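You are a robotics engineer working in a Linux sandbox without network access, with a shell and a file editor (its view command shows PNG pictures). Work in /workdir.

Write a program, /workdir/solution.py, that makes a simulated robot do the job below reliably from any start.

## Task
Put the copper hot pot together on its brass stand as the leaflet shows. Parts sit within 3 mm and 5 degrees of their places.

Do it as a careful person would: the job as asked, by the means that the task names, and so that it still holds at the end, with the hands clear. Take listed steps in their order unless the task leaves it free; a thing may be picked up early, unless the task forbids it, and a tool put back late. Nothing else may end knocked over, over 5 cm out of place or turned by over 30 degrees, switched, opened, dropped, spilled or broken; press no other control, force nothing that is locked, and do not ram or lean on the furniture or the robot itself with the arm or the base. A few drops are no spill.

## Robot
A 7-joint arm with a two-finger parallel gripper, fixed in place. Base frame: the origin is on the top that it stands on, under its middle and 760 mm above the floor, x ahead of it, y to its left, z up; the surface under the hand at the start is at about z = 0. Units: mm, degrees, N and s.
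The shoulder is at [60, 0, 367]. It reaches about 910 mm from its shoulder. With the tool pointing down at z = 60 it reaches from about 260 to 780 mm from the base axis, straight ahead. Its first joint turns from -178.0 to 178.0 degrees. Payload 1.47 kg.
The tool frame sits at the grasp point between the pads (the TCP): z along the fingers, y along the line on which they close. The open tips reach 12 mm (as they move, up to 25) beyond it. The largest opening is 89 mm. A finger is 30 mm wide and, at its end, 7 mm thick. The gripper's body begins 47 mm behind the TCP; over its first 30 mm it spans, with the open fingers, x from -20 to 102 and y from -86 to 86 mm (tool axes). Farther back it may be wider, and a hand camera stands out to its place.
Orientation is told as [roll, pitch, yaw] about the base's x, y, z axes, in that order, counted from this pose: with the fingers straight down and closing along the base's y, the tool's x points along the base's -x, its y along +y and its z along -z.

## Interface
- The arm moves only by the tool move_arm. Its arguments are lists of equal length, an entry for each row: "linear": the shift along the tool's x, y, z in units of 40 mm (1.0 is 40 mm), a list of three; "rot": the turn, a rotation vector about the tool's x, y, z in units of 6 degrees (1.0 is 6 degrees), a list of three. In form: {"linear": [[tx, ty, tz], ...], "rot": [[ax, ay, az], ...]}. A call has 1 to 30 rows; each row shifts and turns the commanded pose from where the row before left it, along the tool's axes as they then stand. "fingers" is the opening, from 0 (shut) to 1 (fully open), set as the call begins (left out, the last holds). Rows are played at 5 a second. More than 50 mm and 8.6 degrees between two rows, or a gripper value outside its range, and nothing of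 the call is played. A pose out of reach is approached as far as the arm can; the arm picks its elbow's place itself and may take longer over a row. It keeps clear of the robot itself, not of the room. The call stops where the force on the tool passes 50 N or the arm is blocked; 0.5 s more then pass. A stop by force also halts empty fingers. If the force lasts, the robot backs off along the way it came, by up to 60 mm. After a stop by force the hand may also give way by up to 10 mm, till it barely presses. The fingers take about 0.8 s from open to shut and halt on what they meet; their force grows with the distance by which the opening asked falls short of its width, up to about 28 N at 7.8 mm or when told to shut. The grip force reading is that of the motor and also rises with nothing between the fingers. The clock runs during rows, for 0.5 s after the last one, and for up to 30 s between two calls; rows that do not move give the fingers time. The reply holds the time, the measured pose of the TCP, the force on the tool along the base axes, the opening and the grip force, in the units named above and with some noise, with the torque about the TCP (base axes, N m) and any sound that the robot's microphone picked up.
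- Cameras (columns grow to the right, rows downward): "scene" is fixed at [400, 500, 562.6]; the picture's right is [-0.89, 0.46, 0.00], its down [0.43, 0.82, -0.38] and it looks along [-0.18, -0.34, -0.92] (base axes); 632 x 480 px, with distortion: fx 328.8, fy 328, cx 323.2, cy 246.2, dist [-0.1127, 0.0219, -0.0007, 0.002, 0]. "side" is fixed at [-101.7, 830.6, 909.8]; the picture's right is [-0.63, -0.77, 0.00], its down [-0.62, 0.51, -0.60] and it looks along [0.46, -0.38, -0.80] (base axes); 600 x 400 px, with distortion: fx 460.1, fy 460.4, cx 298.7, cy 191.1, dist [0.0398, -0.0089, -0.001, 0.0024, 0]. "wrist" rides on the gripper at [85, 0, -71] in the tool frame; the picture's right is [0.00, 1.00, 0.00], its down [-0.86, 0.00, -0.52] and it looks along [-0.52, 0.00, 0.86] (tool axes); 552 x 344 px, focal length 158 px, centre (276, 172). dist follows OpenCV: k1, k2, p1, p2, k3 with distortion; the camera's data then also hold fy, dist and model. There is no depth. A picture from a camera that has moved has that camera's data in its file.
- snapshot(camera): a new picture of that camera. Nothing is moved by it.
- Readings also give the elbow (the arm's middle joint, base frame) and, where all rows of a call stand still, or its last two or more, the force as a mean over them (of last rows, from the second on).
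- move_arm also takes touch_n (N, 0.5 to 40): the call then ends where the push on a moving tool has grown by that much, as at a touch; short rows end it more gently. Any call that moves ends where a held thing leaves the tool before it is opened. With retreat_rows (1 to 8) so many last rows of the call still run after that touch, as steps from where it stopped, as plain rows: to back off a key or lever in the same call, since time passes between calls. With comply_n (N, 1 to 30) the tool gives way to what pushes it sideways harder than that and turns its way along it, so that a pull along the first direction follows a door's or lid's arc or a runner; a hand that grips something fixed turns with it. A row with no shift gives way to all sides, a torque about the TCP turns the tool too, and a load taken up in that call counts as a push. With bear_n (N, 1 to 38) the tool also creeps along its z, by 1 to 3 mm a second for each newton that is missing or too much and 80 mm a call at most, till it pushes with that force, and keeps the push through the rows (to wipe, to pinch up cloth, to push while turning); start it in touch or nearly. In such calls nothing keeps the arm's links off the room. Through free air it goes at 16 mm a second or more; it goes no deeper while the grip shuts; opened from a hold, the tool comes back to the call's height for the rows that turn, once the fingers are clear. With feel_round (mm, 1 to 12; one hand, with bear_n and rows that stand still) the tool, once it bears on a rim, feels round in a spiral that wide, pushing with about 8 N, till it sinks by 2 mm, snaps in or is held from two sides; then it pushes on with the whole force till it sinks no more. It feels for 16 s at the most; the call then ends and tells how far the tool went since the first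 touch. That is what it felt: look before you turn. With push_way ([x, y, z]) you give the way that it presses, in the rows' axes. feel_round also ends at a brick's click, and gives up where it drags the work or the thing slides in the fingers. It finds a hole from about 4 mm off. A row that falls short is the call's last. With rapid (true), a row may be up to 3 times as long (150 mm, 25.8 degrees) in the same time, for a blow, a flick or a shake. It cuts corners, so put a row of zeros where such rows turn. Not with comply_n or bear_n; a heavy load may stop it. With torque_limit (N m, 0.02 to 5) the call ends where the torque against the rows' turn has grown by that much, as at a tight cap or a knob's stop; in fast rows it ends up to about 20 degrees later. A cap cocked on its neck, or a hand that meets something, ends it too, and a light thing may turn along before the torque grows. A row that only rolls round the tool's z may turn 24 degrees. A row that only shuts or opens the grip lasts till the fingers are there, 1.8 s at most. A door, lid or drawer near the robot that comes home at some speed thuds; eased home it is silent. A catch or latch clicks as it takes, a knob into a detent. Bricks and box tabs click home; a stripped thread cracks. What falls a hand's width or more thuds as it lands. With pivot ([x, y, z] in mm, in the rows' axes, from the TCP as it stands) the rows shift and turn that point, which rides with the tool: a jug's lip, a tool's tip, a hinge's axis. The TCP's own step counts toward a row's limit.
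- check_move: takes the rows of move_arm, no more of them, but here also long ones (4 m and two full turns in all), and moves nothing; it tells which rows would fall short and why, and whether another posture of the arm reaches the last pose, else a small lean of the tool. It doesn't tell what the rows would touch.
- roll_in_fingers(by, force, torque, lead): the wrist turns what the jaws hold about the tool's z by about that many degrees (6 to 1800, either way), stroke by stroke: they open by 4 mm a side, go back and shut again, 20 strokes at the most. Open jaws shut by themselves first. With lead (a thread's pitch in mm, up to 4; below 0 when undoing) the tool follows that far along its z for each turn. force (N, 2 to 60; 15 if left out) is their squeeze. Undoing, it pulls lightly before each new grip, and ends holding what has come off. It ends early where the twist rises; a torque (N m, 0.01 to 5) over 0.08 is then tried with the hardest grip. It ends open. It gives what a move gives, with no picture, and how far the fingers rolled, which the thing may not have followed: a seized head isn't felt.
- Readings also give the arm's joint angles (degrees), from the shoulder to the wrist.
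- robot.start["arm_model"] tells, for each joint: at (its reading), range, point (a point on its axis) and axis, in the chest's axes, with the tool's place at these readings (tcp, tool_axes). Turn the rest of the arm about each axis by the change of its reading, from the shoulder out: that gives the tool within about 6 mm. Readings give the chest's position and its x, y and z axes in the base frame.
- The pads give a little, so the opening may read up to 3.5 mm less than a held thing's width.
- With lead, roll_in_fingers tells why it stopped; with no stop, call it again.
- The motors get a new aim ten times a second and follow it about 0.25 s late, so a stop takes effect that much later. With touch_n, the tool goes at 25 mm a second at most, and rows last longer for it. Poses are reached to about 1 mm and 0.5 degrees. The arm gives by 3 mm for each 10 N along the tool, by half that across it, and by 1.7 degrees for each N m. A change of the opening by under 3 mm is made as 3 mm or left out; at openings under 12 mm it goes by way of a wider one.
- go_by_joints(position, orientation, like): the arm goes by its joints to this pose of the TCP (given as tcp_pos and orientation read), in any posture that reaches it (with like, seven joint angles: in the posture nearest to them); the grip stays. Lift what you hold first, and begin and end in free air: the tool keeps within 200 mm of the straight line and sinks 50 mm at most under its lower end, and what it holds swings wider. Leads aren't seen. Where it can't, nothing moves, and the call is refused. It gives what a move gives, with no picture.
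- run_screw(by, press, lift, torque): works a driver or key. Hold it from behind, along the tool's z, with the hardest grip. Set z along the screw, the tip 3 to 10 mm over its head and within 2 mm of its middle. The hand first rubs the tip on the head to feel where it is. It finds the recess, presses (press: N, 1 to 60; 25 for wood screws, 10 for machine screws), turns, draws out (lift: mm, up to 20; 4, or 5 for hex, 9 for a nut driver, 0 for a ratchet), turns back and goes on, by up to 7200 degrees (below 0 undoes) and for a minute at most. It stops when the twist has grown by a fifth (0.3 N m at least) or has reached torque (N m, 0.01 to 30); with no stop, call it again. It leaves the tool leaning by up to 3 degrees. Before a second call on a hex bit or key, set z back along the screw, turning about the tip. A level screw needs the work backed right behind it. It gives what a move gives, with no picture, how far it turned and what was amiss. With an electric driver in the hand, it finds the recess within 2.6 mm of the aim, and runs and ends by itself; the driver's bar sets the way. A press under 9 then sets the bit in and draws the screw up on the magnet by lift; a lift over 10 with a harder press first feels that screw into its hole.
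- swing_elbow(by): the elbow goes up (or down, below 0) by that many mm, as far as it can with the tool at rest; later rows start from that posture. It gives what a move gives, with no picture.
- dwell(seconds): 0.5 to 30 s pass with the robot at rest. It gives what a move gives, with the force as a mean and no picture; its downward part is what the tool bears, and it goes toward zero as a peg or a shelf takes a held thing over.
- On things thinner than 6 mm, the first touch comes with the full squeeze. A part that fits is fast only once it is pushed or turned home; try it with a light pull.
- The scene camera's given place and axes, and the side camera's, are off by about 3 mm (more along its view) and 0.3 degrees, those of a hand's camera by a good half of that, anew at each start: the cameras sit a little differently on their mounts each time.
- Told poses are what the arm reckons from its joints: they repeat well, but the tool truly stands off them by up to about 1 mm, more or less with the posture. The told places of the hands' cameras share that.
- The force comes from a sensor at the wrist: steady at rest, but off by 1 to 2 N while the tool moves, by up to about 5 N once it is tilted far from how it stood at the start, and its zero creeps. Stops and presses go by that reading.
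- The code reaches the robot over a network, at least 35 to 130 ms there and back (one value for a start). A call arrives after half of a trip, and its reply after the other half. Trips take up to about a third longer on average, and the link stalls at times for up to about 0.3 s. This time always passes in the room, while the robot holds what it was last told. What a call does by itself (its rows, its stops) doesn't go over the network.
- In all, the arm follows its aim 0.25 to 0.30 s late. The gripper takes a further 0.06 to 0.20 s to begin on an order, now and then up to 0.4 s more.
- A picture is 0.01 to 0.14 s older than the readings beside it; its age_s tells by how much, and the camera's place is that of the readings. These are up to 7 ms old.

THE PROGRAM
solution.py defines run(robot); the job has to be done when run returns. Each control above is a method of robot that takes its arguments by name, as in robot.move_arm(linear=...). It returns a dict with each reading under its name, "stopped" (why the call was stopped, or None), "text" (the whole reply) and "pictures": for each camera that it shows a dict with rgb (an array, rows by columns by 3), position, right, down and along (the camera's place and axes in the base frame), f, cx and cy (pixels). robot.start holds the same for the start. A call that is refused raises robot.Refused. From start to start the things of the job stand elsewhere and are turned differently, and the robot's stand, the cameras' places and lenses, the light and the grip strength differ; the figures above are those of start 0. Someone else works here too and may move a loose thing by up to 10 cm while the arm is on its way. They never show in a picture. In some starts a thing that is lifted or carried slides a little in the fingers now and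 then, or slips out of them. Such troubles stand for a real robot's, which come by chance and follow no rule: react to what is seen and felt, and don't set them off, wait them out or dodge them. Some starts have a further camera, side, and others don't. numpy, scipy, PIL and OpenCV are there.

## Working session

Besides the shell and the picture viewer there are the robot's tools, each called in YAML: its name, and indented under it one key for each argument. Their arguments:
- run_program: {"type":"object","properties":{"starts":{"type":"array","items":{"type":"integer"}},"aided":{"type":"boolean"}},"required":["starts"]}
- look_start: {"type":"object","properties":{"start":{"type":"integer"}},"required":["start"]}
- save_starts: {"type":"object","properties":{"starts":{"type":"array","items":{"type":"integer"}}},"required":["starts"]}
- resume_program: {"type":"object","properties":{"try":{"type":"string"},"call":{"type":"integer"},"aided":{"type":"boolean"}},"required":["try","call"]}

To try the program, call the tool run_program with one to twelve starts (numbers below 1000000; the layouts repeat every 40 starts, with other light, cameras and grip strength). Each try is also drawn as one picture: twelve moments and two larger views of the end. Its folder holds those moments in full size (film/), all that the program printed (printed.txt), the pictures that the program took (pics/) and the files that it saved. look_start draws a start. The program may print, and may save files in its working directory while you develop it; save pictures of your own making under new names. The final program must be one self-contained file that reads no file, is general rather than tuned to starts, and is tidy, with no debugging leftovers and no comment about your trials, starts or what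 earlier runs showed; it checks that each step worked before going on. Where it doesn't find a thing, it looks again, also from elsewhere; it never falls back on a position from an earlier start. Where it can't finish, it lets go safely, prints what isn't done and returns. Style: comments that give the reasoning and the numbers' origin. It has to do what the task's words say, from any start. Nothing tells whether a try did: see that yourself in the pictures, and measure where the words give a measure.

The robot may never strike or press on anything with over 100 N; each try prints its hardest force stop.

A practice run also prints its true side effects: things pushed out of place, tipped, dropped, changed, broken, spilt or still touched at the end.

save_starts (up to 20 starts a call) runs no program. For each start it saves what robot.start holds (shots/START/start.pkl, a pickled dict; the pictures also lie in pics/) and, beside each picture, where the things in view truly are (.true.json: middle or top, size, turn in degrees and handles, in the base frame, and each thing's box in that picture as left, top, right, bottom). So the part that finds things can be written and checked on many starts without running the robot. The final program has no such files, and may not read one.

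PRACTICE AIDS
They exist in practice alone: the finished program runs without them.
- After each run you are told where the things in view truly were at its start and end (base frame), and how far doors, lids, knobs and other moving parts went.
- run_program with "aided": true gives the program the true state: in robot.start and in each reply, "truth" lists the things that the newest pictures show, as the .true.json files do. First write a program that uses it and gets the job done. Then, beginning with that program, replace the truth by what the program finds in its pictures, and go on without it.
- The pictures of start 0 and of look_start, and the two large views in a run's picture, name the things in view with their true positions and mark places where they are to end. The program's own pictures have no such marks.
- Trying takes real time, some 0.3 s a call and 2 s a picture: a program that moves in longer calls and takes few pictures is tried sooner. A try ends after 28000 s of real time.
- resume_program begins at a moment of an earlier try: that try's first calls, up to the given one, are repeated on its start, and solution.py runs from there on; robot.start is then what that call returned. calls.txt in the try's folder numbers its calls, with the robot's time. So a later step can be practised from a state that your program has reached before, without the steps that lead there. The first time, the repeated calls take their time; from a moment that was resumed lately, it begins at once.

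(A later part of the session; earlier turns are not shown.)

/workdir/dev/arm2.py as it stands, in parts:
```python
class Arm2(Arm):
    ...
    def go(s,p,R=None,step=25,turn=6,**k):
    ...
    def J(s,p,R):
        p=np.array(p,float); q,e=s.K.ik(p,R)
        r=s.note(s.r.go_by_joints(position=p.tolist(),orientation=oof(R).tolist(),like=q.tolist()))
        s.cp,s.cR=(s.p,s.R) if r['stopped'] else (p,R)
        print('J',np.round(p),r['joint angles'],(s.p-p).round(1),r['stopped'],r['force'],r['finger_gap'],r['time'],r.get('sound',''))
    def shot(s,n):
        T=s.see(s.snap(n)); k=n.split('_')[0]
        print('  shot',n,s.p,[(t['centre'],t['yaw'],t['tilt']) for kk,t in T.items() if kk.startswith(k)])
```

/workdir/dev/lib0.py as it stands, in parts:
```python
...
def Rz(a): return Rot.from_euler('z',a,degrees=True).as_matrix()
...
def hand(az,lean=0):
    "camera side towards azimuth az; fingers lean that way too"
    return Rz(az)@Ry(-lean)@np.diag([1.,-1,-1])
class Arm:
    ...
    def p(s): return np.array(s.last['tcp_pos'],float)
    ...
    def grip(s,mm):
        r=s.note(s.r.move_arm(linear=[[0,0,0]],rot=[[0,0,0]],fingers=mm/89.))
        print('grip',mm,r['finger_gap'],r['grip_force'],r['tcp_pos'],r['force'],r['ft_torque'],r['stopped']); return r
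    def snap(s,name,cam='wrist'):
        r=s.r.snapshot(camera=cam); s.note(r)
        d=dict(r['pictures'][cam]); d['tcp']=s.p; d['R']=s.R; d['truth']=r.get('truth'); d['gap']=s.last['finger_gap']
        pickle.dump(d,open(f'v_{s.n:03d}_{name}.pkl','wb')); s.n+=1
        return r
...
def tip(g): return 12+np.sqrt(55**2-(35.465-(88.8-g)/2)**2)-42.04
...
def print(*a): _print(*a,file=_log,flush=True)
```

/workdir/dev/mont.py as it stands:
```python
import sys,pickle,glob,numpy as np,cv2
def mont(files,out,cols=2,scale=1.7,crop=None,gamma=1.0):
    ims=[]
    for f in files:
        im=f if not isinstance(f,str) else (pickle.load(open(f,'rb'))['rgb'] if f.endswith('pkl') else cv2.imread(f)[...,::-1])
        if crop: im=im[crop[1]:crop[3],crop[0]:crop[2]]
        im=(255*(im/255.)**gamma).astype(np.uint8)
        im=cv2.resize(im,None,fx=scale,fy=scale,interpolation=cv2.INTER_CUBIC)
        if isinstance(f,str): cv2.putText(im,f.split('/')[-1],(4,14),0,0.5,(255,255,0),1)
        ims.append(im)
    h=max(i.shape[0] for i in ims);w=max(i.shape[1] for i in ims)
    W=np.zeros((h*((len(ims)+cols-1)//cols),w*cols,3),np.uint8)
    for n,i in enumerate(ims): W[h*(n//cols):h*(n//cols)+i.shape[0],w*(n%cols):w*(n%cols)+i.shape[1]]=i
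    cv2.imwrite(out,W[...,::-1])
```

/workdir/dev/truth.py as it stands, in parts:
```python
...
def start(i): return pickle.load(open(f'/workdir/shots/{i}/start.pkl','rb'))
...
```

run_program:
  starts: [3,24,27,5,6,10]
  aided: true

```text
start 3: the program ran to its end; ended at 176 s after 105 calls; force stops 0; side effects: none; picture: runs/011_start3/film.png
truly, at the start (base frame, mm): steel fuel cup middle [674.0, 105.0, 15.0], turned -19.0 degrees; black flame ring middle [627.0, -57.0, 10.0], turned 65.0 degrees; copper chimney pot middle [692.0, -201.0, 56.0], turned 131.0 degrees; steel divider middle [515.0, 232.0, 27.0], turned -29.0 degrees; steel divider middle [492.0, 190.0, 27.0], turned 151.0 degrees; copper ring lid middle [260.0, 167.0, 19.0], turned -45.0 degrees; brass flue middle [404.0, 288.0, 33.0], turned 118.0 degrees; damper cap middle [617.0, 149.0, 15.0], turned -137.0 degrees; brass burner stand middle [530.0, 41.0, 29.0], turned 130.0 degrees; leaflet middle [372.0, -281.0, 133.0], turned 123.0 degrees; divider rack middle [504.0, 211.0, 9.0], turned 151.0 degrees
truly, at the end (base frame, mm): steel fuel cup middle [673.0, 105.0, 15.0], turned -14.0 degrees; black flame ring middle [627.0, -57.0, 10.0], turned 65.0 degrees; copper chimney pot middle [692.0, -201.0, 56.0], turned 131.0 degrees; steel divider middle [515.0, 232.0, 27.0], turned -29.0 degrees; steel divider middle [492.0, 190.0, 27.0], turned 151.0 degrees; copper ring lid middle [260.0, 167.0, 19.0], turned -45.0 degrees; brass flue middle [404.0, 286.0, 33.0], turned 112.0 degrees; damper cap middle [633.0, 152.0, 15.0], turned -110.0 degrees; brass burner stand middle [530.0, 41.0, 29.0], turned 130.0 degrees; divider rack middle [504.0, 211.0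, 9.0], turned 151.0 degrees

start 24: the program ran to its end; ended at 165 s after 102 calls; force stops 0; side effects: none; picture: runs/011_start24/film.png
truly, at the start (base frame, mm): steel fuel cup middle [590.0, -294.0, 15.0], turned -129.0 degrees; black flame ring middle [284.0, -255.0, 10.0], turned -14.0 degrees; copper chimney pot middle [417.0, -481.0, 56.0], turned 20.0 degrees; steel divider middle [582.0, -69.0, 27.0], turned -83.0 degrees; steel divider middle [534.0, -75.0, 27.0], turned 97.0 degrees; copper ring lid middle [324.0, -32.0, 19.0], turned 176.0 degrees; brass flue middle [552.0, 127.0, 33.0], turned 9.0 degrees; damper cap middle [591.0, 48.0, 15.0], turned 95.0 degrees; brass burner stand middle [454.0, -246.0, 29.0], turned 85.0 degrees; divider rack middle [558.0, -72.0, 9.0], turned 97.0 degrees
truly, at the end (base frame, mm): steel fuel cup middle [591.0, -294.0, 15.0], turned -128.0 degrees; black flame ring middle [284.0, -255.0, 10.0], turned -14.0 degrees; copper chimney pot middle [417.0, -481.0, 56.0], turned 20.0 degrees; steel divider middle [582.0, -69.0, 27.0], turned -83.0 degrees; steel divider middle [534.0, -75.0, 27.0], turned 97.0 degrees; copper ring lid middle [324.0, -32.0, 19.0], turned 176.0 degrees; brass flue middle [638.0, 111.0, 33.0], turned 28.0 degrees; damper cap middle [592.0, 48.0, 15.0], turned 87.0 degrees; brass burner stand middle [454.0, -246.0, 29.0], turned 85.0 degrees; divider rack middle [558.0, -72.0, 9.0], turned 97.0 degrees

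start 27: the program ran to its end; ended at 173 s after 102 calls; force stops 0; side effects: none; picture: runs/011_start27/film.png
truly, at the start (base frame, mm): steel fuel cup middle [604.0, 101.0, 15.0], turned 106.0 degrees; black flame ring middle [707.0, -59.0, 10.0], turned -128.0 degrees; copper chimney pot middle [601.0, -176.0, 56.0], turned 141.0 degrees; steel divider middle [520.0, 202.0, 27.0], turned -41.0 degrees; steel divider middle [489.0, 166.0, 27.0], turned 139.0 degrees; copper ring lid middle [271.0, 171.0, 19.0], turned 159.0 degrees; brass flue middle [245.0, 371.0, 33.0], turned -50.0 degrees; damper cap middle [426.0, 263.0, 15.0], turned -174.0 degrees; leaflet middle [328.0, -283.0, 133.0], turned 125.0 degrees; brass burner stand middle [460.0, 41.0, 29.0], turned 130.0 degrees
truly, at the end (base frame, mm): steel fuel cup middle [605.0, 100.0, 15.0], turned 108.0 degrees; black flame ring middle [707.0, -59.0, 10.0], turned -128.0 degrees; copper chimney pot middle [601.0, -176.0, 56.0], turned 141.0 degrees; steel divider middle [520.0, 202.0, 27.0], turned -41.0 degrees; steel divider middle [489.0, 166.0, 27.0], turned 139.0 degrees; copper ring lid middle [271.0, 171.0, 19.0], turned 159.0 degrees; brass flue middle [247.0, 373.0, 33.0], turned -9.0 degrees; damper cap middle [427.0, 262.0, 15.0], turned -174.0 degrees; divider rack middle [504.0, 184.0, 9.0], turned 139.0 degrees; brass burner stand middle [460.0, 41.0, 29.0], turned 130.0 degrees

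start 5: the program ran to its end; ended at 175 s after 105 calls; force stops 0; side effects: none; picture: runs/011_start5/film.png
truly, at the start (base frame, mm): steel fuel cup middle [691.0, 89.0, 15.0], turned -31.0 degrees; black flame ring middle [745.0, 10.0, 10.0], turned -52.0 degrees; copper chimney pot middle [739.0, -189.0, 56.0], turned -50.0 degrees; steel divider middle [526.0, 233.0, 27.0], turned -45.0 degrees; steel divider middle [492.0, 199.0, 27.0], turned 135.0 degrees; copper ring lid middle [320.0, 274.0, 19.0], turned -114.0 degrees; brass flue middle [620.0, 184.0, 33.0], turned -106.0 degrees; damper cap middle [438.0, 404.0, 15.0], turned 154.0 degrees; brass burner stand middle [530.0, 41.0, 29.0], turned 130.0 degrees; divider rack middle [509.0, 216.0, 9.0], turned 135.0 degrees; leaflet middle [318.0, -257.0, 133.0], turned 127.0 degrees
truly, at the end (base frame, mm): steel fuel cup middle [691.0, 89.0, 15.0], turned -31.0 degrees; black flame ring middle [745.0, 10.0, 10.0], turned -52.0 degrees; copper chimney pot middle [739.0, -189.0, 56.0], turned -50.0 degrees; steel divider middle [526.0, 233.0, 27.0], turned -45.0 degrees; steel divider middle [492.0, 199.0, 27.0], turned 135.0 degrees; copper ring lid middle [320.0, 274.0, 19.0], turned -114.0 degrees; brass flue middle [620.0, 185.0, 33.0], turned -105.0 degrees; damper cap middle [438.0, 405.0, 15.0], turned 153.0 degrees; brass burner stand middle [530.0, 41.0, 29.0], turned 130.0 degrees; divider rack middle [509.0, 216.0, 9.0], turned 135.0 degrees

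start 6: the program ran to its end; ended at 167 s after 105 calls; force stops 0; side effects: none; picture: runs/011_start6/film.png
truly, at the start (base frame, mm): steel fuel cup middle [639.0, 155.0, 15.0], turned -96.0 degrees; black flame ring middle [775.0, -32.0, 10.0], turned 140.0 degrees; copper chimney pot middle [692.0, -197.0, 56.0], turned 109.0 degrees; steel divider middle [583.0, 228.0, 27.0], turned -52.0 degrees; steel divider middle [545.0, 198.0, 27.0], turned 128.0 degrees; copper ring lid middle [347.0, 188.0, 19.0], turned 140.0 degrees; brass flue middle [267.0, 299.0, 33.0], turned -26.0 degrees; damper cap middle [500.0, 292.0, 15.0], turned 42.0 degrees; leaflet middle [352.0, -287.0, 133.0], turned 135.0 degrees; brass burner stand middle [530.0, 41.0, 29.0], turned 130.0 degrees; divider rack middle [564.0, 213.0, 9.0], turned 128.0 degrees
truly, at the end (base frame, mm): steel fuel cup middle [638.0, 155.0, 15.0], turned -96.0 degrees; black flame ring middle [775.0, -32.0, 10.0], turned 140.0 degrees; copper chimney pot middle [692.0, -197.0, 56.0], turned 109.0 degrees; steel divider middle [583.0, 228.0, 27.0], turned -52.0 degrees; steel divider middle [545.0, 198.0, 27.0], turned 128.0 degrees; copper ring lid middle [347.0, 188.0, 19.0], turned 140.0 degrees; brass flue middle [266.0, 299.0, 33.0], turned -25.0 degrees; damper cap middle [500.0, 292.0, 15.0], turned 43.0 degrees; divider rack middle [564.0, 213.0, 9.0], turned 128.0 degrees; brass burner stand middle [530.0, 41.0, 29.0], turned 130.0 degrees

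start 10: the program ran to its end; ended at 105 s after 66 calls; force stops 0; side effects: hp damper on the floor; picture: runs/011_start10/film.png
truly, at the start (base frame, mm): steel fuel cup middle [611.0, -79.0, 15.0], turned 6.0 degrees; black flame ring middle [827.0, -67.0, 10.0], turned 102.0 degrees; copper chimney pot middle [707.0, -208.0, 56.0], turned -37.0 degrees; steel divider middle [595.0, 203.0, 27.0], turned -58.0 degrees; steel divider middle [554.0, 177.0, 27.0], turned 122.0 degrees; copper ring lid middle [319.0, 170.0, 19.0], turned 52.0 degrees; brass flue middle [403.0, 311.0, 33.0], turned 153.0 degrees; damper cap middle [430.0, 426.0, 15.0], turned 177.0 degrees; divider rack middle [574.0, 190.0, 9.0], turned 122.0 degrees
truly, at the end (base frame, mm): steel fuel cup middle [615.0, -83.0, 15.0], turned 11.0 degrees; black flame ring middle [827.0, -67.0, 10.0], turned 102.0 degrees; copper chimney pot middle [707.0, -208.0, 56.0], turned -37.0 degrees; steel divider middle [595.0, 203.0, 27.0], turned -58.0 degrees; steel divider middle [554.0, 177.0, 27.0], turned 122.0 degrees; copper ring lid middle [319.0, 170.0, 19.0], turned 52.0 degrees; brass flue middle [404.0, 311.0, 33.0], turned 150.0 degrees; damper cap middle [253.0, 975.0, -745.0], turned 170.0 degrees; brass burner stand middle [530.0, 41.0, 29.0], turned 130.0 degrees; leaflet middle [384.0, -269.0, 133.0], turned 140.0 degrees; divider rack middle [574.0, 190.0, 9.0], turned 122.0 degrees
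```

```bash
cd /workdir; for d in runs/011*; do echo $d; grep RESULT $d/log.txt | cut -c8- | tr '\n' ';'; echo; done
```

```text
runs/011_start10
cap 0 force 27.9 step 25 DROP at 165;flue 0 force 16.5 step 8 [-0.  0.];flue 1 force 17.2 step 8 [0.1 0. ];flue 2 force 27.5 step 25 DROP at 135;flue 3 force 16.6 step 25 [-0.6  0. ];cup 0 force 9.2 step 8 DROP at 33;cup 1 force 27.6 step 8 DROP at 16;
runs/011_start24
cap 0 force 27.8 step 8 [0. 0.];cap 1 force 28.1 step 8 [0.2 0. ];cap 2 force 11.7 step 25 [0. 0.];cap 3 force 10.6 step 25 [0. 0.];flue 0 force 0.1 step 25 [200.6   0. ];flue 1 force 21.6 step 25 [0.6 0. ];flue 2 force 22.2 step 8 DROP at 62;flue 3 force 27.3 step 25 [-0.5  0. ];cup 0 force 27.7 step 25 [0.2 0. ];cup 1 force 27.9 step 8 [-0.4  0. ];
runs/011_start27
cap 0 force 13.0 step 8 [-1.  0.];cap 1 force 13.0 step 25 [0.3 0. ];cap 2 force 13.0 step 8 [0.1 0. ];cap 3 force 26.6 step 25 [0.2 0. ];flue 0 force 26.1 step 8 DROP at 48;flue 1 force 26.7 step 8 [-0.  0.];flue 2 force 26.9 step 8 [0.1 0. ];flue 3 force 26.3 step 25 [0.4 0. ];cup 0 force 26.8 step 25 [0.1 1. ];cup 1 force 13.1 step 25 [0.3 0. ];
runs/011_start3
cap 0 force 26.8 step 8 [-0.5  0. ];cap 1 force 27.1 step 25 [-0.2  0. ];cap 2 force 9.8 step 25 [-0.6  0. ];cap 3 force 26.7 step 8 [-0.7  0. ];flue 0 force 16.2 step 8 [31.  0.];flue 1 force 16.3 step 8 [0.6 0. ];flue 2 force 16.1 step 8 [0.5 0. ];flue 3 force 16.4 step 8 [0.3 0. ];cup 0 force 8.7 step 8 [2. 0.];cup 1 force 8.7 step 25 [-0.7  0. ];
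runs/011_start5
cap 0 force 28.1 step 25 [0. 0.];cap 1 force 27.7 step 25 [-0.2  0. ];cap 2 force 28.0 step 25 [-0.3  0. ];cap 3 force 8.3 step 25 [0. 0.];flue 0 force 22.4 step 8 [0.4 0. ];flue 1 force 28.1 step 8 [-0.4  0. ];flue 2 force 21.8 step 25 [0.6 0. ];flue 3 force 27.7 step 25 [1. 0.];cup 0 force 27.5 step 8 [-0.2  0. ];cup 1 force 10.0 step 8 [0.2 0. ];
runs/011_start6
cap 0 force 8.6 step 25 [0.1 0. ];cap 1 force 27.3 step 8 [-0.6  0. ];cap 2 force 28.1 step 25 [-0.1  0. ];cap 3 force 8.2 step 8 [-0.5  0. ];flue 0 force 27.7 step 25 [-0.4  0. ];flue 1 force 27.6 step 25 [0.1 0. ];flue 2 force 27.6 step 8 [-0.1  0. ];flue 3 force 27.4 step 25 [0.2 0. ];cup 0 force 8.9 step 25 [-0.6  0. ];cup 1 force 28.1 step 25 [-0.5  0. ];
```

```bash
cd /workdir; cat > dev/e6.py <<'E'
def run(robot):
    a=Arm2(robot); T=a.T
    AZ=lambda c:np.degrees(np.arctan2(c[1],c[0]-60))
    a.go([a.p[0],a.p[1],400])
    C=robot.start['pictures']['scene']; d=C['along']*[1,1,0]; d/=np.linalg.norm(d); h=np.degrees(np.arctan2(-d[1],-d[0]))
    P=C['position']+d*420; P[2]=330
    a.J(P,hand(h-90)); a.go(a.cp); a.snap('hand','scene')
    a.J(P,hand(h)); a.go(a.cp); a.snap('hand','scene'); a.grip(20); a.snap('hand','scene'); a.grip(89)
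    a.J([520,0,200],hand(0)); Q=lambda:print('   q',a.last['joint angles'],a.last['elbow'])
    for az in (80,160,80,0,-80,-160,-80,0): a.go(a.cp,hand(az),turn=8); Q()
    for az in (20,40,20,-20,-30,0): a.go(Rz(az)@[460,0,200]+[60,0,0],hand(az)); Q()
    for az,l in ((0,55),(0,0),(90,0),(90,55),(90,-35),(90,0),(150,0),(150,55),(150,-35),(150,0),(40,0),(40,55),(40,0),(0,0)): a.go(a.cp,hand(az,l)); Q()
    t=T['divider']; c=np.array(t['centre'])
    a.J([c[0],c[1],150],hand(t['yaw'])); a.grip(22); a.go([c[0],c[1],46]); a.grip(0); a.go([c[0],c[1],80]); a.go([540,-50,80]); a.grip(89); a.go([540,-50,130]); a.shot('divider_flat')
    for az,z in ((0,130),(90,130),(90,70)): a.J([540,-50,z],hand(az)); a.go(a.cp); a.shot('divider_flat')
    a.J([540,-150,300],hand(0)); a.snap('flat','scene'); a.snap('flat','side')
    for g in (89,70,50,30,10,0):
        a.go([500,90,60],fingers=g/89); a.go([500,90,35]); a.go([500,90,0],step=1,touch_n=2); print('TIP',g,a.last['finger_gap'],a.p[2],tip(g),a.last['force'])
    a.go([500,90,200])
E
cat dev/lib0.py dev/arm2.py dev/e6.py > solution.py
```

```text
(no output)
```

run_program:
  starts: [9]
  aided: true

```text
start 9: the program ran to its end; ended at 159 s after 79 calls; force stops 0; side effects: none; picture: runs/012_start9/film.png
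truly, at the start (base frame, mm): steel fuel cup middle [589.0, -310.0, 15.0], turned 157.0 degrees; black flame ring middle [561.0, -463.0, 10.0], turned -85.0 degrees; copper chimney pot middle [398.0, -557.0, 56.0], turned 87.0 degrees; steel divider middle [612.0, -165.0, 27.0], turned -90.0 degrees; steel divider middle [564.0, -164.0, 27.0], turned 90.0 degrees; copper ring lid middle [403.0, -13.0, 19.0], turned 99.0 degrees; brass flue middle [350.0, -163.0, 33.0], turned 47.0 degrees; damper cap middle [635.0, -3.0, 15.0], turned 14.0 degrees; leaflet middle [109.0, -456.0, 133.0], turned 101.0 degrees; brass burner stand middle [454.0, -296.0, 29.0], turned 85.0 degrees
truly, at the end (base frame, mm): steel fuel cup middle [589.0, -310.0, 15.0], turned 157.0 degrees; black flame ring middle [561.0, -463.0, 10.0], turned -85.0 degrees; copper chimney pot middle [398.0, -557.0, 56.0], turned 87.0 degrees; steel divider middle [540.0, -48.0, 21.0], turned -90.0 degrees; steel divider middle [564.0, -164.0, 27.0], turned 90.0 degrees; copper ring lid middle [403.0, -13.0, 19.0], turned 99.0 degrees; brass flue middle [350.0, -163.0, 33.0], turned 47.0 degrees; damper cap middle [635.0, -3.0, 15.0], turned 14.0 degrees; divider rack middle [588.0, -164.0, 9.0], turned 90.0 degrees; brass burner stand middle [454.0, -296.0, 29.0], turned 85.0 degrees
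```

```bash
cd /workdir; grep -E "  q|TIP|flat" runs/012_start9/log.txt | sed 's/\.[0-9]*,/,/g'| cut -c1-110; cd dev; python3 -c "
from mont import *
g=lambda p:sorted(glob.glob('../runs/012_start9/v_*'+p+'*'))
ims=[]
for f in g('hand'):
    d=pickle.load(open(f,'rb'))
    a=d['along']*[1,1,0];a/=np.linalg.norm(a); u=np.cross(a,[0,0,1])
    W,s=120,2.6
    gx,gz=np.meshgrid(np.arange(-W,W,1/s),np.arange(240,-30,-1/s))
    P=d['tcp']+gx[...,None]*u+gz[...,None]*[0,0,1]-d['position']
    X=P@np.array([d['right'],d['down'],d['along']]).T
    uv=cv2.projectPoints(X.reshape(-1,3),np.zeros(3),np.zeros(3),np.array([[d['f'],0,d['cx']-.5],[0,d['fy'],d['cy']-.5],[0,0,1]]),d['dist'])[0].reshape(*gx.shape,2).astype(np.float32)
    im=cv2.remap(d['rgb'],uv[...,0],uv[...,1],cv2.INTER_CUBIC)
    im=(255*(im/255.)**.5).astype(np.uint8)
    for x in range(-120,121,20):
        for z in range(-20,240,20):
            cv2.circle(im,(int((x+W)*s),int((240-z)*s)),2,(0,255,0) if x%100 and z%100 else (255,0,0),-1)
    ims.append(im)
for f in g('divider_flat')[1:]: ims.append(cv2.resize(pickle.load(open(f,'rb'))['rgb'][60:260,156:396],None,fx=2.6,fy=2.6,interpolation=2))
mont(ims,'/tmp/b.png',3,1)
"
```

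```text
   q [-5, 8, 5, 129, -1, 42, -78.7] [157, -4, 648.9]
   q [-12, 8, 12, 129, -2, 42, -157.7] [156, -8, 649.0]
   q [-5, 8, 5, 129, -1, 42, -78.8] [157, -3, 647.8]
   q [0, 8, -0, 128, 0, 42, -0.2] [157, -0, 648.1]
   q [7, 8, -7, 128, 1, 42, 78.9] [156, 6, 648.0]
   q [13, 9, -13, 128, 3, 42, 157.5] [156, 11, 647.8]
   q [7, 9, -7, 129, 1, 42, 79.0] [157, 6, 648.2]
   q [0, 8, -0, 129, -0, 42, 0.6] [156, 1, 649.0]
   q [11, 8, 9, 129, -1, 42, 1.4] [153, 27, 648.9]
   q [21, 9, 18, 129, -4, 42, 3.3] [143, 51, 648.1]
   q [10, 8, 9, 129, -1, 42, 1.5] [153, 25, 648.9]
   q [-10, 8, -10, 129, 2, 42, -1.9] [153, -26, 648.0]
   q [-15, 9, -15, 129, 3, 42, -2.9] [150, -38, 648.1]
   q [0, 8, -0, 128, -0, 42, 0.4] [156, 1, 648.0]
   q [-0, 19, 0, 162, 0, -56, 0.2] [208, -0, 625.0]
   q [-0, 8, 0, 129, -0, 42, 0.3] [157, -0, 649.1]
   q [-7, 8, 7, 129, -1, 42, -88.4] [155, -4, 649.0]
   q [-31, 25, 10, 116, 48, 72, -141.0] [212, -81, 610.1]
   q [9, 15, 5, 122, -41, 59, -48.3] [187, 25, 634.9]
   q [-7, 8, 7, 129, -2, 41, -88.4] [156, -4, 649.1]
   q [-12, 8, 12, 129, -2, 42, -147.9] [156, -8, 649.0]
   q [-18, 52, 13, 69, 10, 110, -155.9] [313, -71, 506.9]
   q [-6, 2, 6, 144, -82, 16, -72.6] [122, -1, 658.1]
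   q [-11, 9, 11, 128, -2, 42, -147.9] [156, -9, 648.1]
   q [-2, 8, 2, 129, -0, 42, -39.5] [157, -2, 649.0]
   q [-17, 5, 3, 145, 102, 42, -145.1] [136, -20, 654.1]
   q [-3, 8, 3, 129, -0, 42, -39.2] [155, -1, 649.0]
   q [0, 8, 0, 129, -0, 42, 0.4] [156, -0, 648.2]
  shot divider_flat [539.7 -49.8 130.1] [([540, -48, 21.0], -90, 0), ([564, -164, 27.0], 90, 0)]
  shot divider_flat [539.8 -49.6 129.6] [([540, -48, 21.0], -90, 0), ([564, -164, 27.0], 90, 0)]
  shot divider_flat [540.2 -49.8 129.5] [([540, -48, 21.0], -90, 0), ([564, -164, 27.0], 90, 0)]
  shot divider_flat [539.4 -50.3  69.6] [([540, -48, 21.0], -90, 0), ([564, -164, 27.0], 90, 0)]
TIP 89 88.8 12.3 11.913912511230698 [0, -0, 0.5]
TIP 70 70.0 18.6 18.39155763549217 [-0, -0, 0.8]
TIP 50 50.0 22.9 22.561480730108734 [-0, -0, 0.5]
TIP 30 30.0 24.9 24.62457513783493 [0, 0, 0.5]
TIP 10 8.8 25.0 24.819053719509235 [0, 0, 0.5]
TIP 0 0.0 24.5 24.22938156087647 [0, 0, 0.8]
```

View /tmp/b.png

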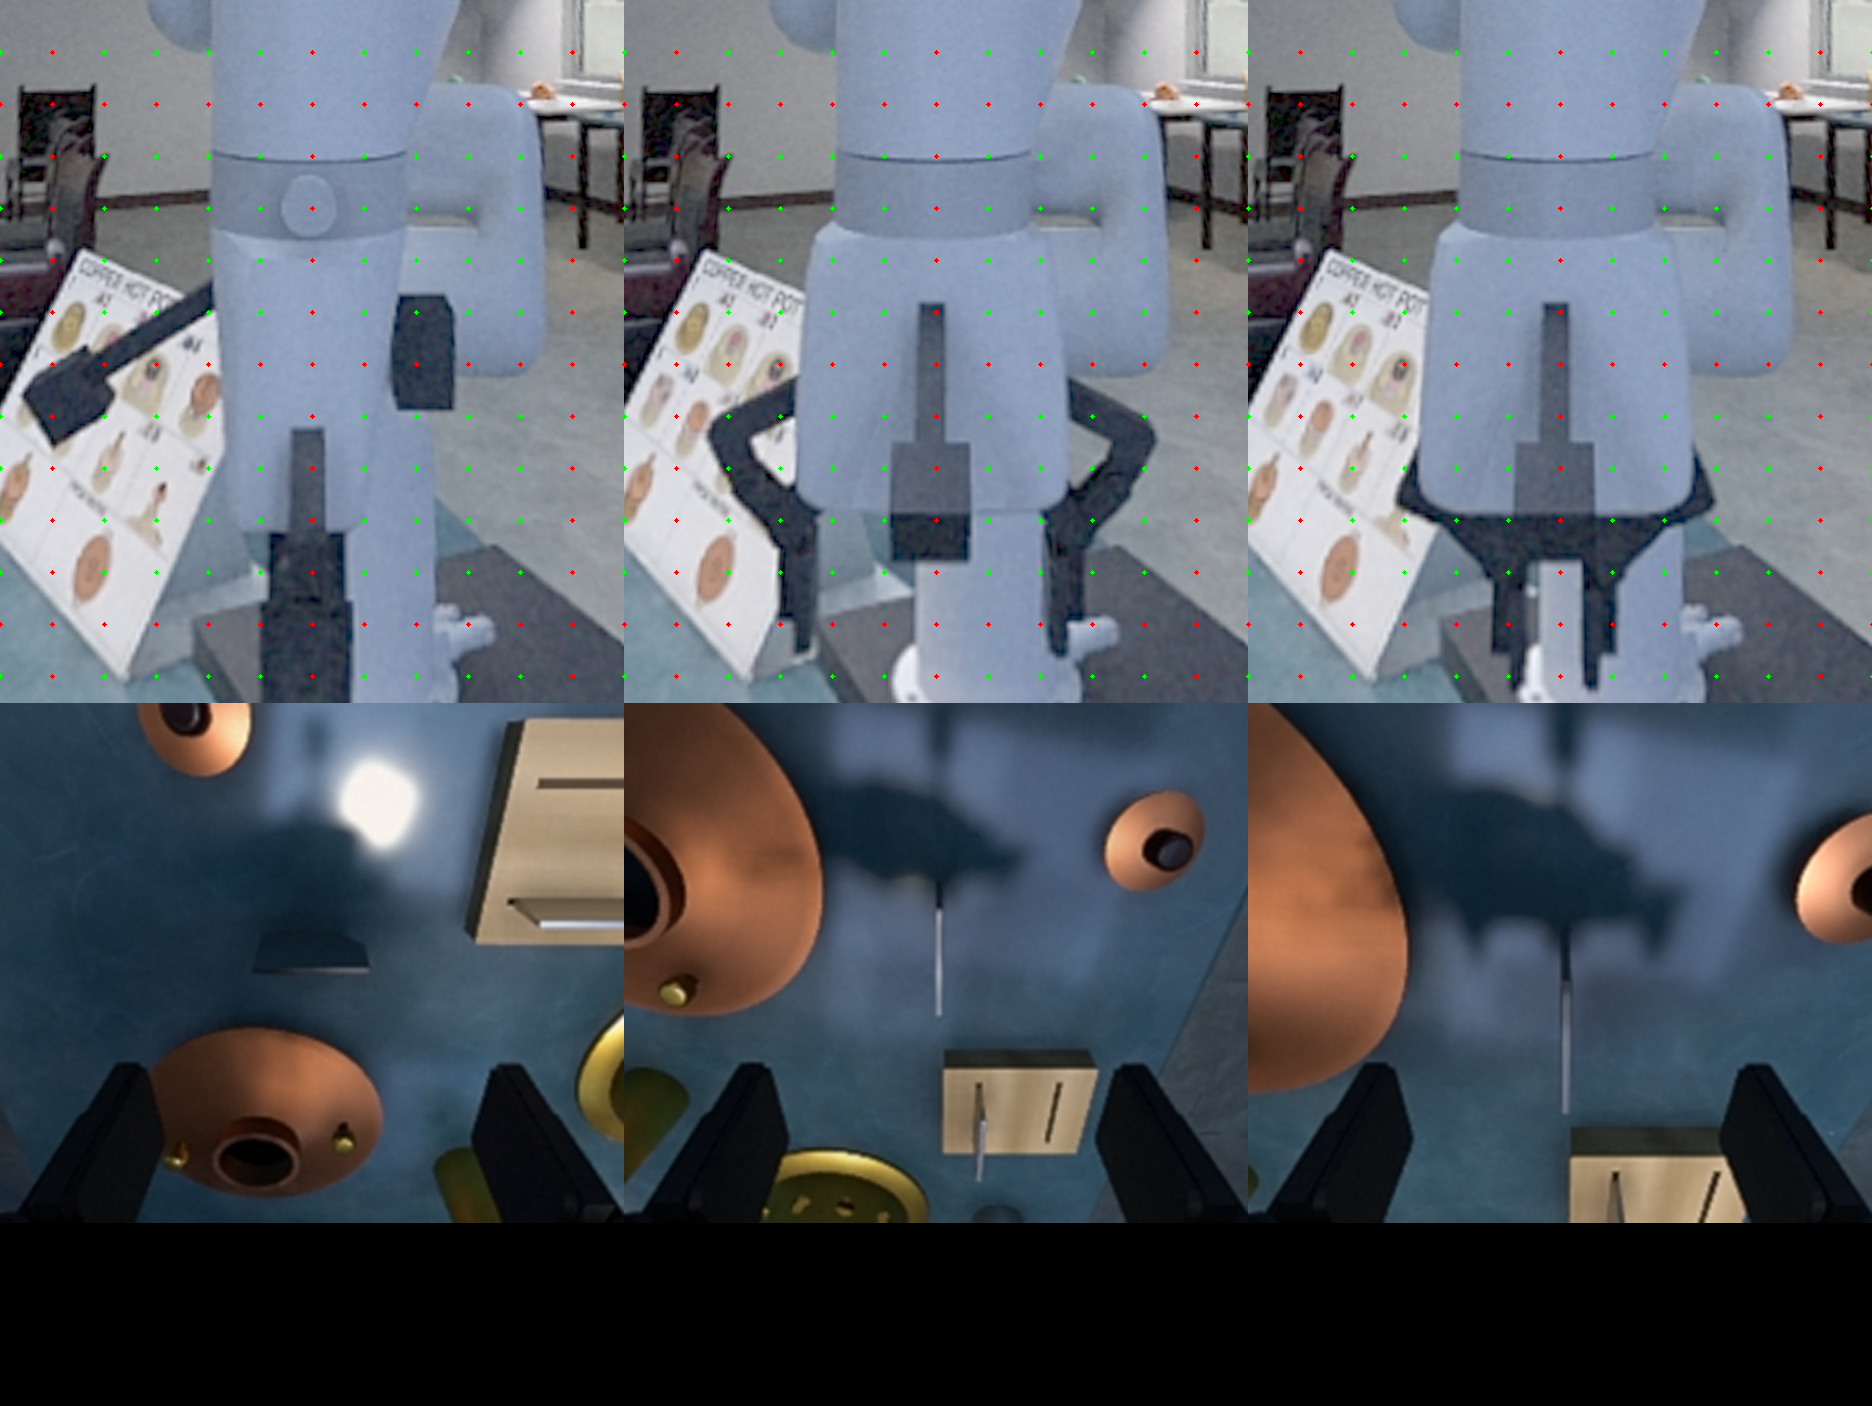

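```bash
cd /workdir; ls; ls dev runs; cat dev/lib0.py dev/arm2.py dev/e4.py
```

```text
dev
pics
runs
shots
solution.py
start0
dev:
arm2.py
e1.py
e2.py
e3.py
e4.py
e5.py
e6.py
lib0.py
log.txt
mont.py
truth.py

runs:
003_start7
004_start0
005_start9
006_start49
007_start9
008_start9
009_start9
010_start13
010_start24
010_start27
010_start3
011_start10
011_start24
011_start27
011_start3
011_start5
011_start6
012_start9
import numpy as np, pickle, time
from scipy.spatial.transform import Rotation as Rot
R0=np.diag([-1.,1,-1])
CAMP=np.array([85.,0,-71]); 
def Rof(o): return Rot.from_euler('xyz',o,degrees=True).as_matrix()@R0
def oof(R): return Rot.from_matrix(R@R0).as_euler('xyz',degrees=True)
def Rz(a): return Rot.from_euler('z',a,degrees=True).as_matrix()
def Ry(a): return Rot.from_euler('y',a,degrees=True).as_matrix()
def Rx(a): return Rot.from_euler('x',a,degrees=True).as_matrix()
def hand(az,lean=0):
    "camera side towards azimuth az; fingers lean that way too"
    return Rz(az)@Ry(-lean)@np.diag([1.,-1,-1])
class Arm:
    def __init__(s,robot):
        s.r=robot; s.last=robot.start; s.n=0; s.truth={}
        s.note(robot.start)
    def note(s,r):
        if 'tcp_pos' in r: s.last=r
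        return r
    @property
    def p(s): return np.array(s.last['tcp_pos'],float)
    @property
    def R(s): return Rof(s.last['orientation'])
    def rows(s,p,R,step=40,turn=7):
        p0,Ra=s.p,s.R
        rv=Rot.from_matrix(Ra.T@R).as_rotvec(degrees=True)
        n=int(max(1,np.ceil(np.linalg.norm(p-p0)/step),np.ceil(np.linalg.norm(rv)/turn)))
        L=[];Q=[]
        for i in range(n):
            Ri=Ra@Rot.from_rotvec(rv*i/n,degrees=True).as_matrix()
            L.append((Ri.T@(p-p0)/n/40).tolist());Q.append((rv/n/6).tolist())
        return L,Q
    def go(s,p,R=None,step=40,turn=7,**k):
        p=np.array(p,float); R=s.R if R is None else R
        L,Q=s.rows(p,R,step,turn)
        for i in range(0,len(L),30):
            r=s.note(s.r.move_arm(linear=L[i:i+30],rot=Q[i:i+30],**k))
            if r['stopped']: break
        print('go',p.round(1),'err',(s.p-p).round(1),Rot.from_matrix(s.R@R.T).as_rotvec(degrees=True).round(2),r['stopped'],r['joint angles'],r['force'],r['finger_gap'],r['grip_force'],list(r['pictures']),r['time'])
        return r
    def joints(s,p,R,like=None):
        k={} if like is None else dict(like=list(map(float,like)))
        r=s.note(s.r.go_by_joints(position=list(map(float,p)),orientation=oof(R).tolist(),**k))
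        print('joints',r['text']); return r
    def grip(s,mm):
        r=s.note(s.r.move_arm(linear=[[0,0,0]],rot=[[0,0,0]],fingers=mm/89.))
        print('grip',mm,r['finger_gap'],r['grip_force'],r['tcp_pos'],r['force'],r['ft_torque'],r['stopped']); return r
    def snap(s,name,cam='wrist'):
        r=s.r.snapshot(camera=cam); s.note(r)
        d=dict(r['pictures'][cam]); d['tcp']=s.p; d['R']=s.R; d['truth']=r.get('truth'); d['gap']=s.last['finger_gap']
        pickle.dump(d,open(f'v_{s.n:03d}_{name}.pkl','wb')); s.n+=1
        return r
    def look(s,target,az,elev,dist):
        "camera at azimuth az / elevation elev from the target"
        R=hand(az,elev-58.9)
        c=np.array(target)+dist*np.array([np.cos(np.radians(elev))*np.cos(np.radians(az)),np.cos(np.radians(elev))*np.sin(np.radians(az)),np.sin(np.radians(elev))])
        return c-R@CAMP,R
from scipy.optimize import least_squares
class Kin:
    def __init__(s,start):
        m=start['arm_model']; s.at=np.array(m['at']); s.pt=np.array(m['point'])+start['chest position']; s.ax=np.array(m['axis'])
        s.tcp=np.array(m['tcp'])+start['chest position']; s.Rt=np.array(m['tool_axes']).T
    def fk(s,q):
        p,R=s.tcp,s.Rt
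        M=Rot.from_rotvec(s.ax*(np.array(q)-s.at)[:,None],degrees=True).as_matrix()
        for i in range(6,-1,-1):
            p=M[i]@(p-s.pt[i])+s.pt[i]; R=M[i]@R
        return p,R
    def ik(s,p,R):
        az=np.degrees(np.arctan2(p[1],p[0]-60)); h=np.degrees(np.arctan2(R[0,1],-R[1,1]))
        q0=[az,20,110,0,45,(az-h+180)%360-180]
        full=lambda x:np.insert(x,2,0)
        def f(x):
            a,B=s.fk(full(x)); return np.r_[a-p,3*Rot.from_matrix(B@R.T).as_rotvec(degrees=True)]
        r=least_squares(f,q0); return full(r.x),np.abs(r.fun).max()
def tip(g): return 12+np.sqrt(55**2-(35.465-(88.8-g)/2)**2)-42.04
def truths(r):
    T={}
    for t in r['truth']:
        n=t['name'].split()[-1]
        T[n+('2' if n in T else '')]=t
    return T
_log=open('log.txt','w')
_print=print
def print(*a): _print(*a,file=_log,flush=True)
class Arm2(Arm):
    def __init__(s,robot):
        super().__init__(robot); s.K=Kin(robot.start); s.cp,s.cR=s.p,s.R; s.T={}; s.see(robot.start)
    def see(s,r):
        T=truths(r); s.T.update(T); return T
    def go(s,p,R=None,step=25,turn=6,**k):
        p=np.array(p,float); R=s.cR if R is None else R
        rv=Rot.from_matrix(s.cR.T@R).as_rotvec(degrees=True)
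        n=int(max(1,np.ceil(np.linalg.norm(p-s.cp)/step),np.ceil(np.linalg.norm(rv)/turn)))
        L=[((s.cR@Rot.from_rotvec(rv*i/n,degrees=True).as_matrix()).T@(p-s.cp)/n/40).tolist() for i in range(n)]+[[0,0,0]]; Q=[(rv/n/6).tolist()]*n+[[0,0,0]]
        for i in range(0,len(L),30):
            r=s.note(s.r.move_arm(linear=L[i:i+30],rot=Q[i:i+30],**k))
            if r['stopped']: break
        s.cp,s.cR=(s.p,R) if r['stopped'] else (p,R)
        print('go',p.round(1),'err',(s.p-p).round(1),Rot.from_matrix(s.R@R.T).as_rotvec(degrees=True).round(2),r['force'],r['finger_gap'],r['time'],(r['stopped'] or '')[:70],r.get('sound',''))
        return r
    def J(s,p,R):
        p=np.array(p,float); q,e=s.K.ik(p,R)
        r=s.note(s.r.go_by_joints(position=p.tolist(),orientation=oof(R).tolist(),like=q.tolist()))
        s.cp,s.cR=(s.p,s.R) if r['stopped'] else (p,R)
        print('J',np.round(p),r['joint angles'],(s.p-p).round(1),r['stopped'],r['force'],r['finger_gap'],r['time'],r.get('sound',''))
    def shot(s,n):
        T=s.see(s.snap(n)); k=n.split('_')[0]
        print('  shot',n,s.p,[(t['centre'],t['yaw'],t['tilt']) for kk,t in T.items() if kk.startswith(k)])
class Arm2(Arm):
    def __init__(s,robot):
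        super().__init__(robot); s.K=Kin(robot.start); s.cp,s.cR=s.p,s.R; s.T={}; s.see(robot.start)
    def see(s,r):
        T=truths(r); s.T.update(T); return T
    def go(s,p,R=None,step=25,turn=6,**k):
        p=np.array(p,float); R=s.cR if R is None else R
        rv=Rot.from_matrix(s.cR.T@R).as_rotvec(degrees=True)
        n=int(max(1,np.ceil(np.linalg.norm(p-s.cp)/step),np.ceil(np.linalg.norm(rv)/turn)))
        L=[((s.cR@Rot.from_rotvec(rv*i/n,degrees=True).as_matrix()).T@(p-s.cp)/n/40).tolist() for i in range(n)]+[[0,0,0]]; Q=[(rv/n/6).tolist()]*n+[[0,0,0]]
        for i in range(0,len(L),30):
            r=s.note(s.r.move_arm(linear=L[i:i+30],rot=Q[i:i+30],**k))
            if r['stopped']: break
        s.cp,s.cR=(s.p,R) if r['stopped'] else (p,R)
        print('go',p.round(1),'err',(s.p-p).round(1),Rot.from_matrix(s.R@R.T).as_rotvec(degrees=True).round(2),r['force'],r['finger_gap'],r['time'],(r['stopped'] or '')[:70],r.get('sound',''))
        return r
    def J(s,p,R):
        p=np.array(p,float); q,e=s.K.ik(p,R)
        r=s.note(s.r.go_by_joints(position=p.tolist(),orientation=oof(R).tolist(),like=q.tolist()))
        s.cp,s.cR=(s.p,s.R) if r['stopped'] else (p,R)
        print('J',np.round(p),r['joint angles'],(s.p-p).round(1),r['stopped'],r['force'],r['finger_gap'],r['time'],r.get('sound',''))
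    def shot(s,n):
        T=s.see(s.snap(n)); k=n.split('_')[0]
        print('  shot',n,s.p,[(t['centre'],t['yaw'],t['tilt']) for kk,t in T.items() if kk.startswith(k)])
def run(robot):
    a=Arm2(robot); T=a.T
    AZ=lambda c:np.degrees(np.arctan2(c[1],c[0]-60))
    a.go([a.p[0],a.p[1],400])
    mid=np.mean([AZ(T[n]['centre']) for n in ('pot','lid','cap','cup')])
    for d in (35,0,-25):
        a.J(Rz(mid+d)@[470,0,380]+[60,0,0],hand(mid+d,15)); a.go(a.cp); a.shot('survey')
    st=np.array(T['stand']['centre']); sy=T['stand']['yaw']-180
    for d,z in ((-110,130),(110,130),(0,130),(0,85)):
        a.J([*st[:2],z],hand(AZ(st)+d)); a.go(a.cp); a.shot('stand')
    for i in range(3): a.note(robot.dwell(seconds=0.5)); print('dwell',a.p-a.cp)
    for i in range(6): a.go(a.cp+[0.3,0.3,0])
    a.go([*st[:2],200])
    top=58; nd=0; rack=[t for k,t in T.items() if k.startswith('div')]
    for n,g,w,ztip,seat in (('cup',64,44,14,4),('ring',72,52,3,26),('pot',70,45,60,49),('divider',22,3,27,60),('divider',22,3,27,60),('lid',72,53,25,102),('flue',64,38,36,149),('cap',40,16,15,205)):
        t=rack[nd] if n=='divider' else T[n]
        c=np.array(t['centre']); az=AZ(c); az2=AZ(st); dst=np.array(T['stand']['centre'])
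        if n=='divider':
            az=t['yaw']; az2=T['pot']['yaw']+180*nd; dst=np.array(T['pot']['centre'])+Rz(az2)[:,0]*50.5
        elif n in('lid','flue','cap'): dst=np.array(T['pot' if n!='cap' else 'flue']['centre'])
        if n in('pot','lid'):
            az=az+(t['yaw']-az+90)%180-90; az2=sy
        z=ztip+tip(w); h=t['foot_top_z'][1]
        a.J([c[0],c[1],top+130],hand(az+60)); a.grip(89)
        a.go([c[0],c[1],max(h+50,100)]); a.shot(n+'_pre')
        if n!='divider': c=np.array(T[n]['centre'])
        a.J([c[0],c[1],max(h+40,90)],hand(az)); a.go(a.cp); a.shot(n+'_pre')
        if n!='divider': c=np.array(T[n]['centre'])
        a.go([c[0],c[1],h+30],fingers=g/89); a.shot(n+'_near');a.go([c[0],c[1],z],touch_n=5)
        a.grip(0); a.shot(n+'_shut')
        a.go([c[0],c[1],z+25],step=8); a.shot(n+'_up')
        a.go([c[0],c[1],z+max(top,70)+15])
        a.go([dst[0],dst[1],a.cp[2]],Rz(AZ(dst)-AZ(c))@a.cR)
        a.J(a.cp,hand(az2)); a.go(a.cp); a.shot(n+'_high')
        if a.last['finger_gap']<1: print('DROPPED',n); a.shot(n+'_drop'); a.snap('drop','scene'); continue
        a.go([dst[0],dst[1],z+seat+(45 if n=='divider' else 20)],step=10); a.shot(n+'_hover')
        a.go([dst[0],dst[1],z+seat-8],step=3,touch_n=5+(5 if n=='pot' else 0)); a.shot(n+'_down')
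        print('SEAT',n,a.p[2]-z,a.last['force'],a.last['ft_torque'])
        a.grip(w+14); a.go(a.cp+[0,0,60 if n not in ('divider','pot') else 80]); a.grip(89); a.shot(n+'_set')
        top=max(top,{'pot':162,'flue':216,'cap':240}.get(n,0)); nd+=n=='divider'
        a.go([*a.cp[:2],top+130])
```

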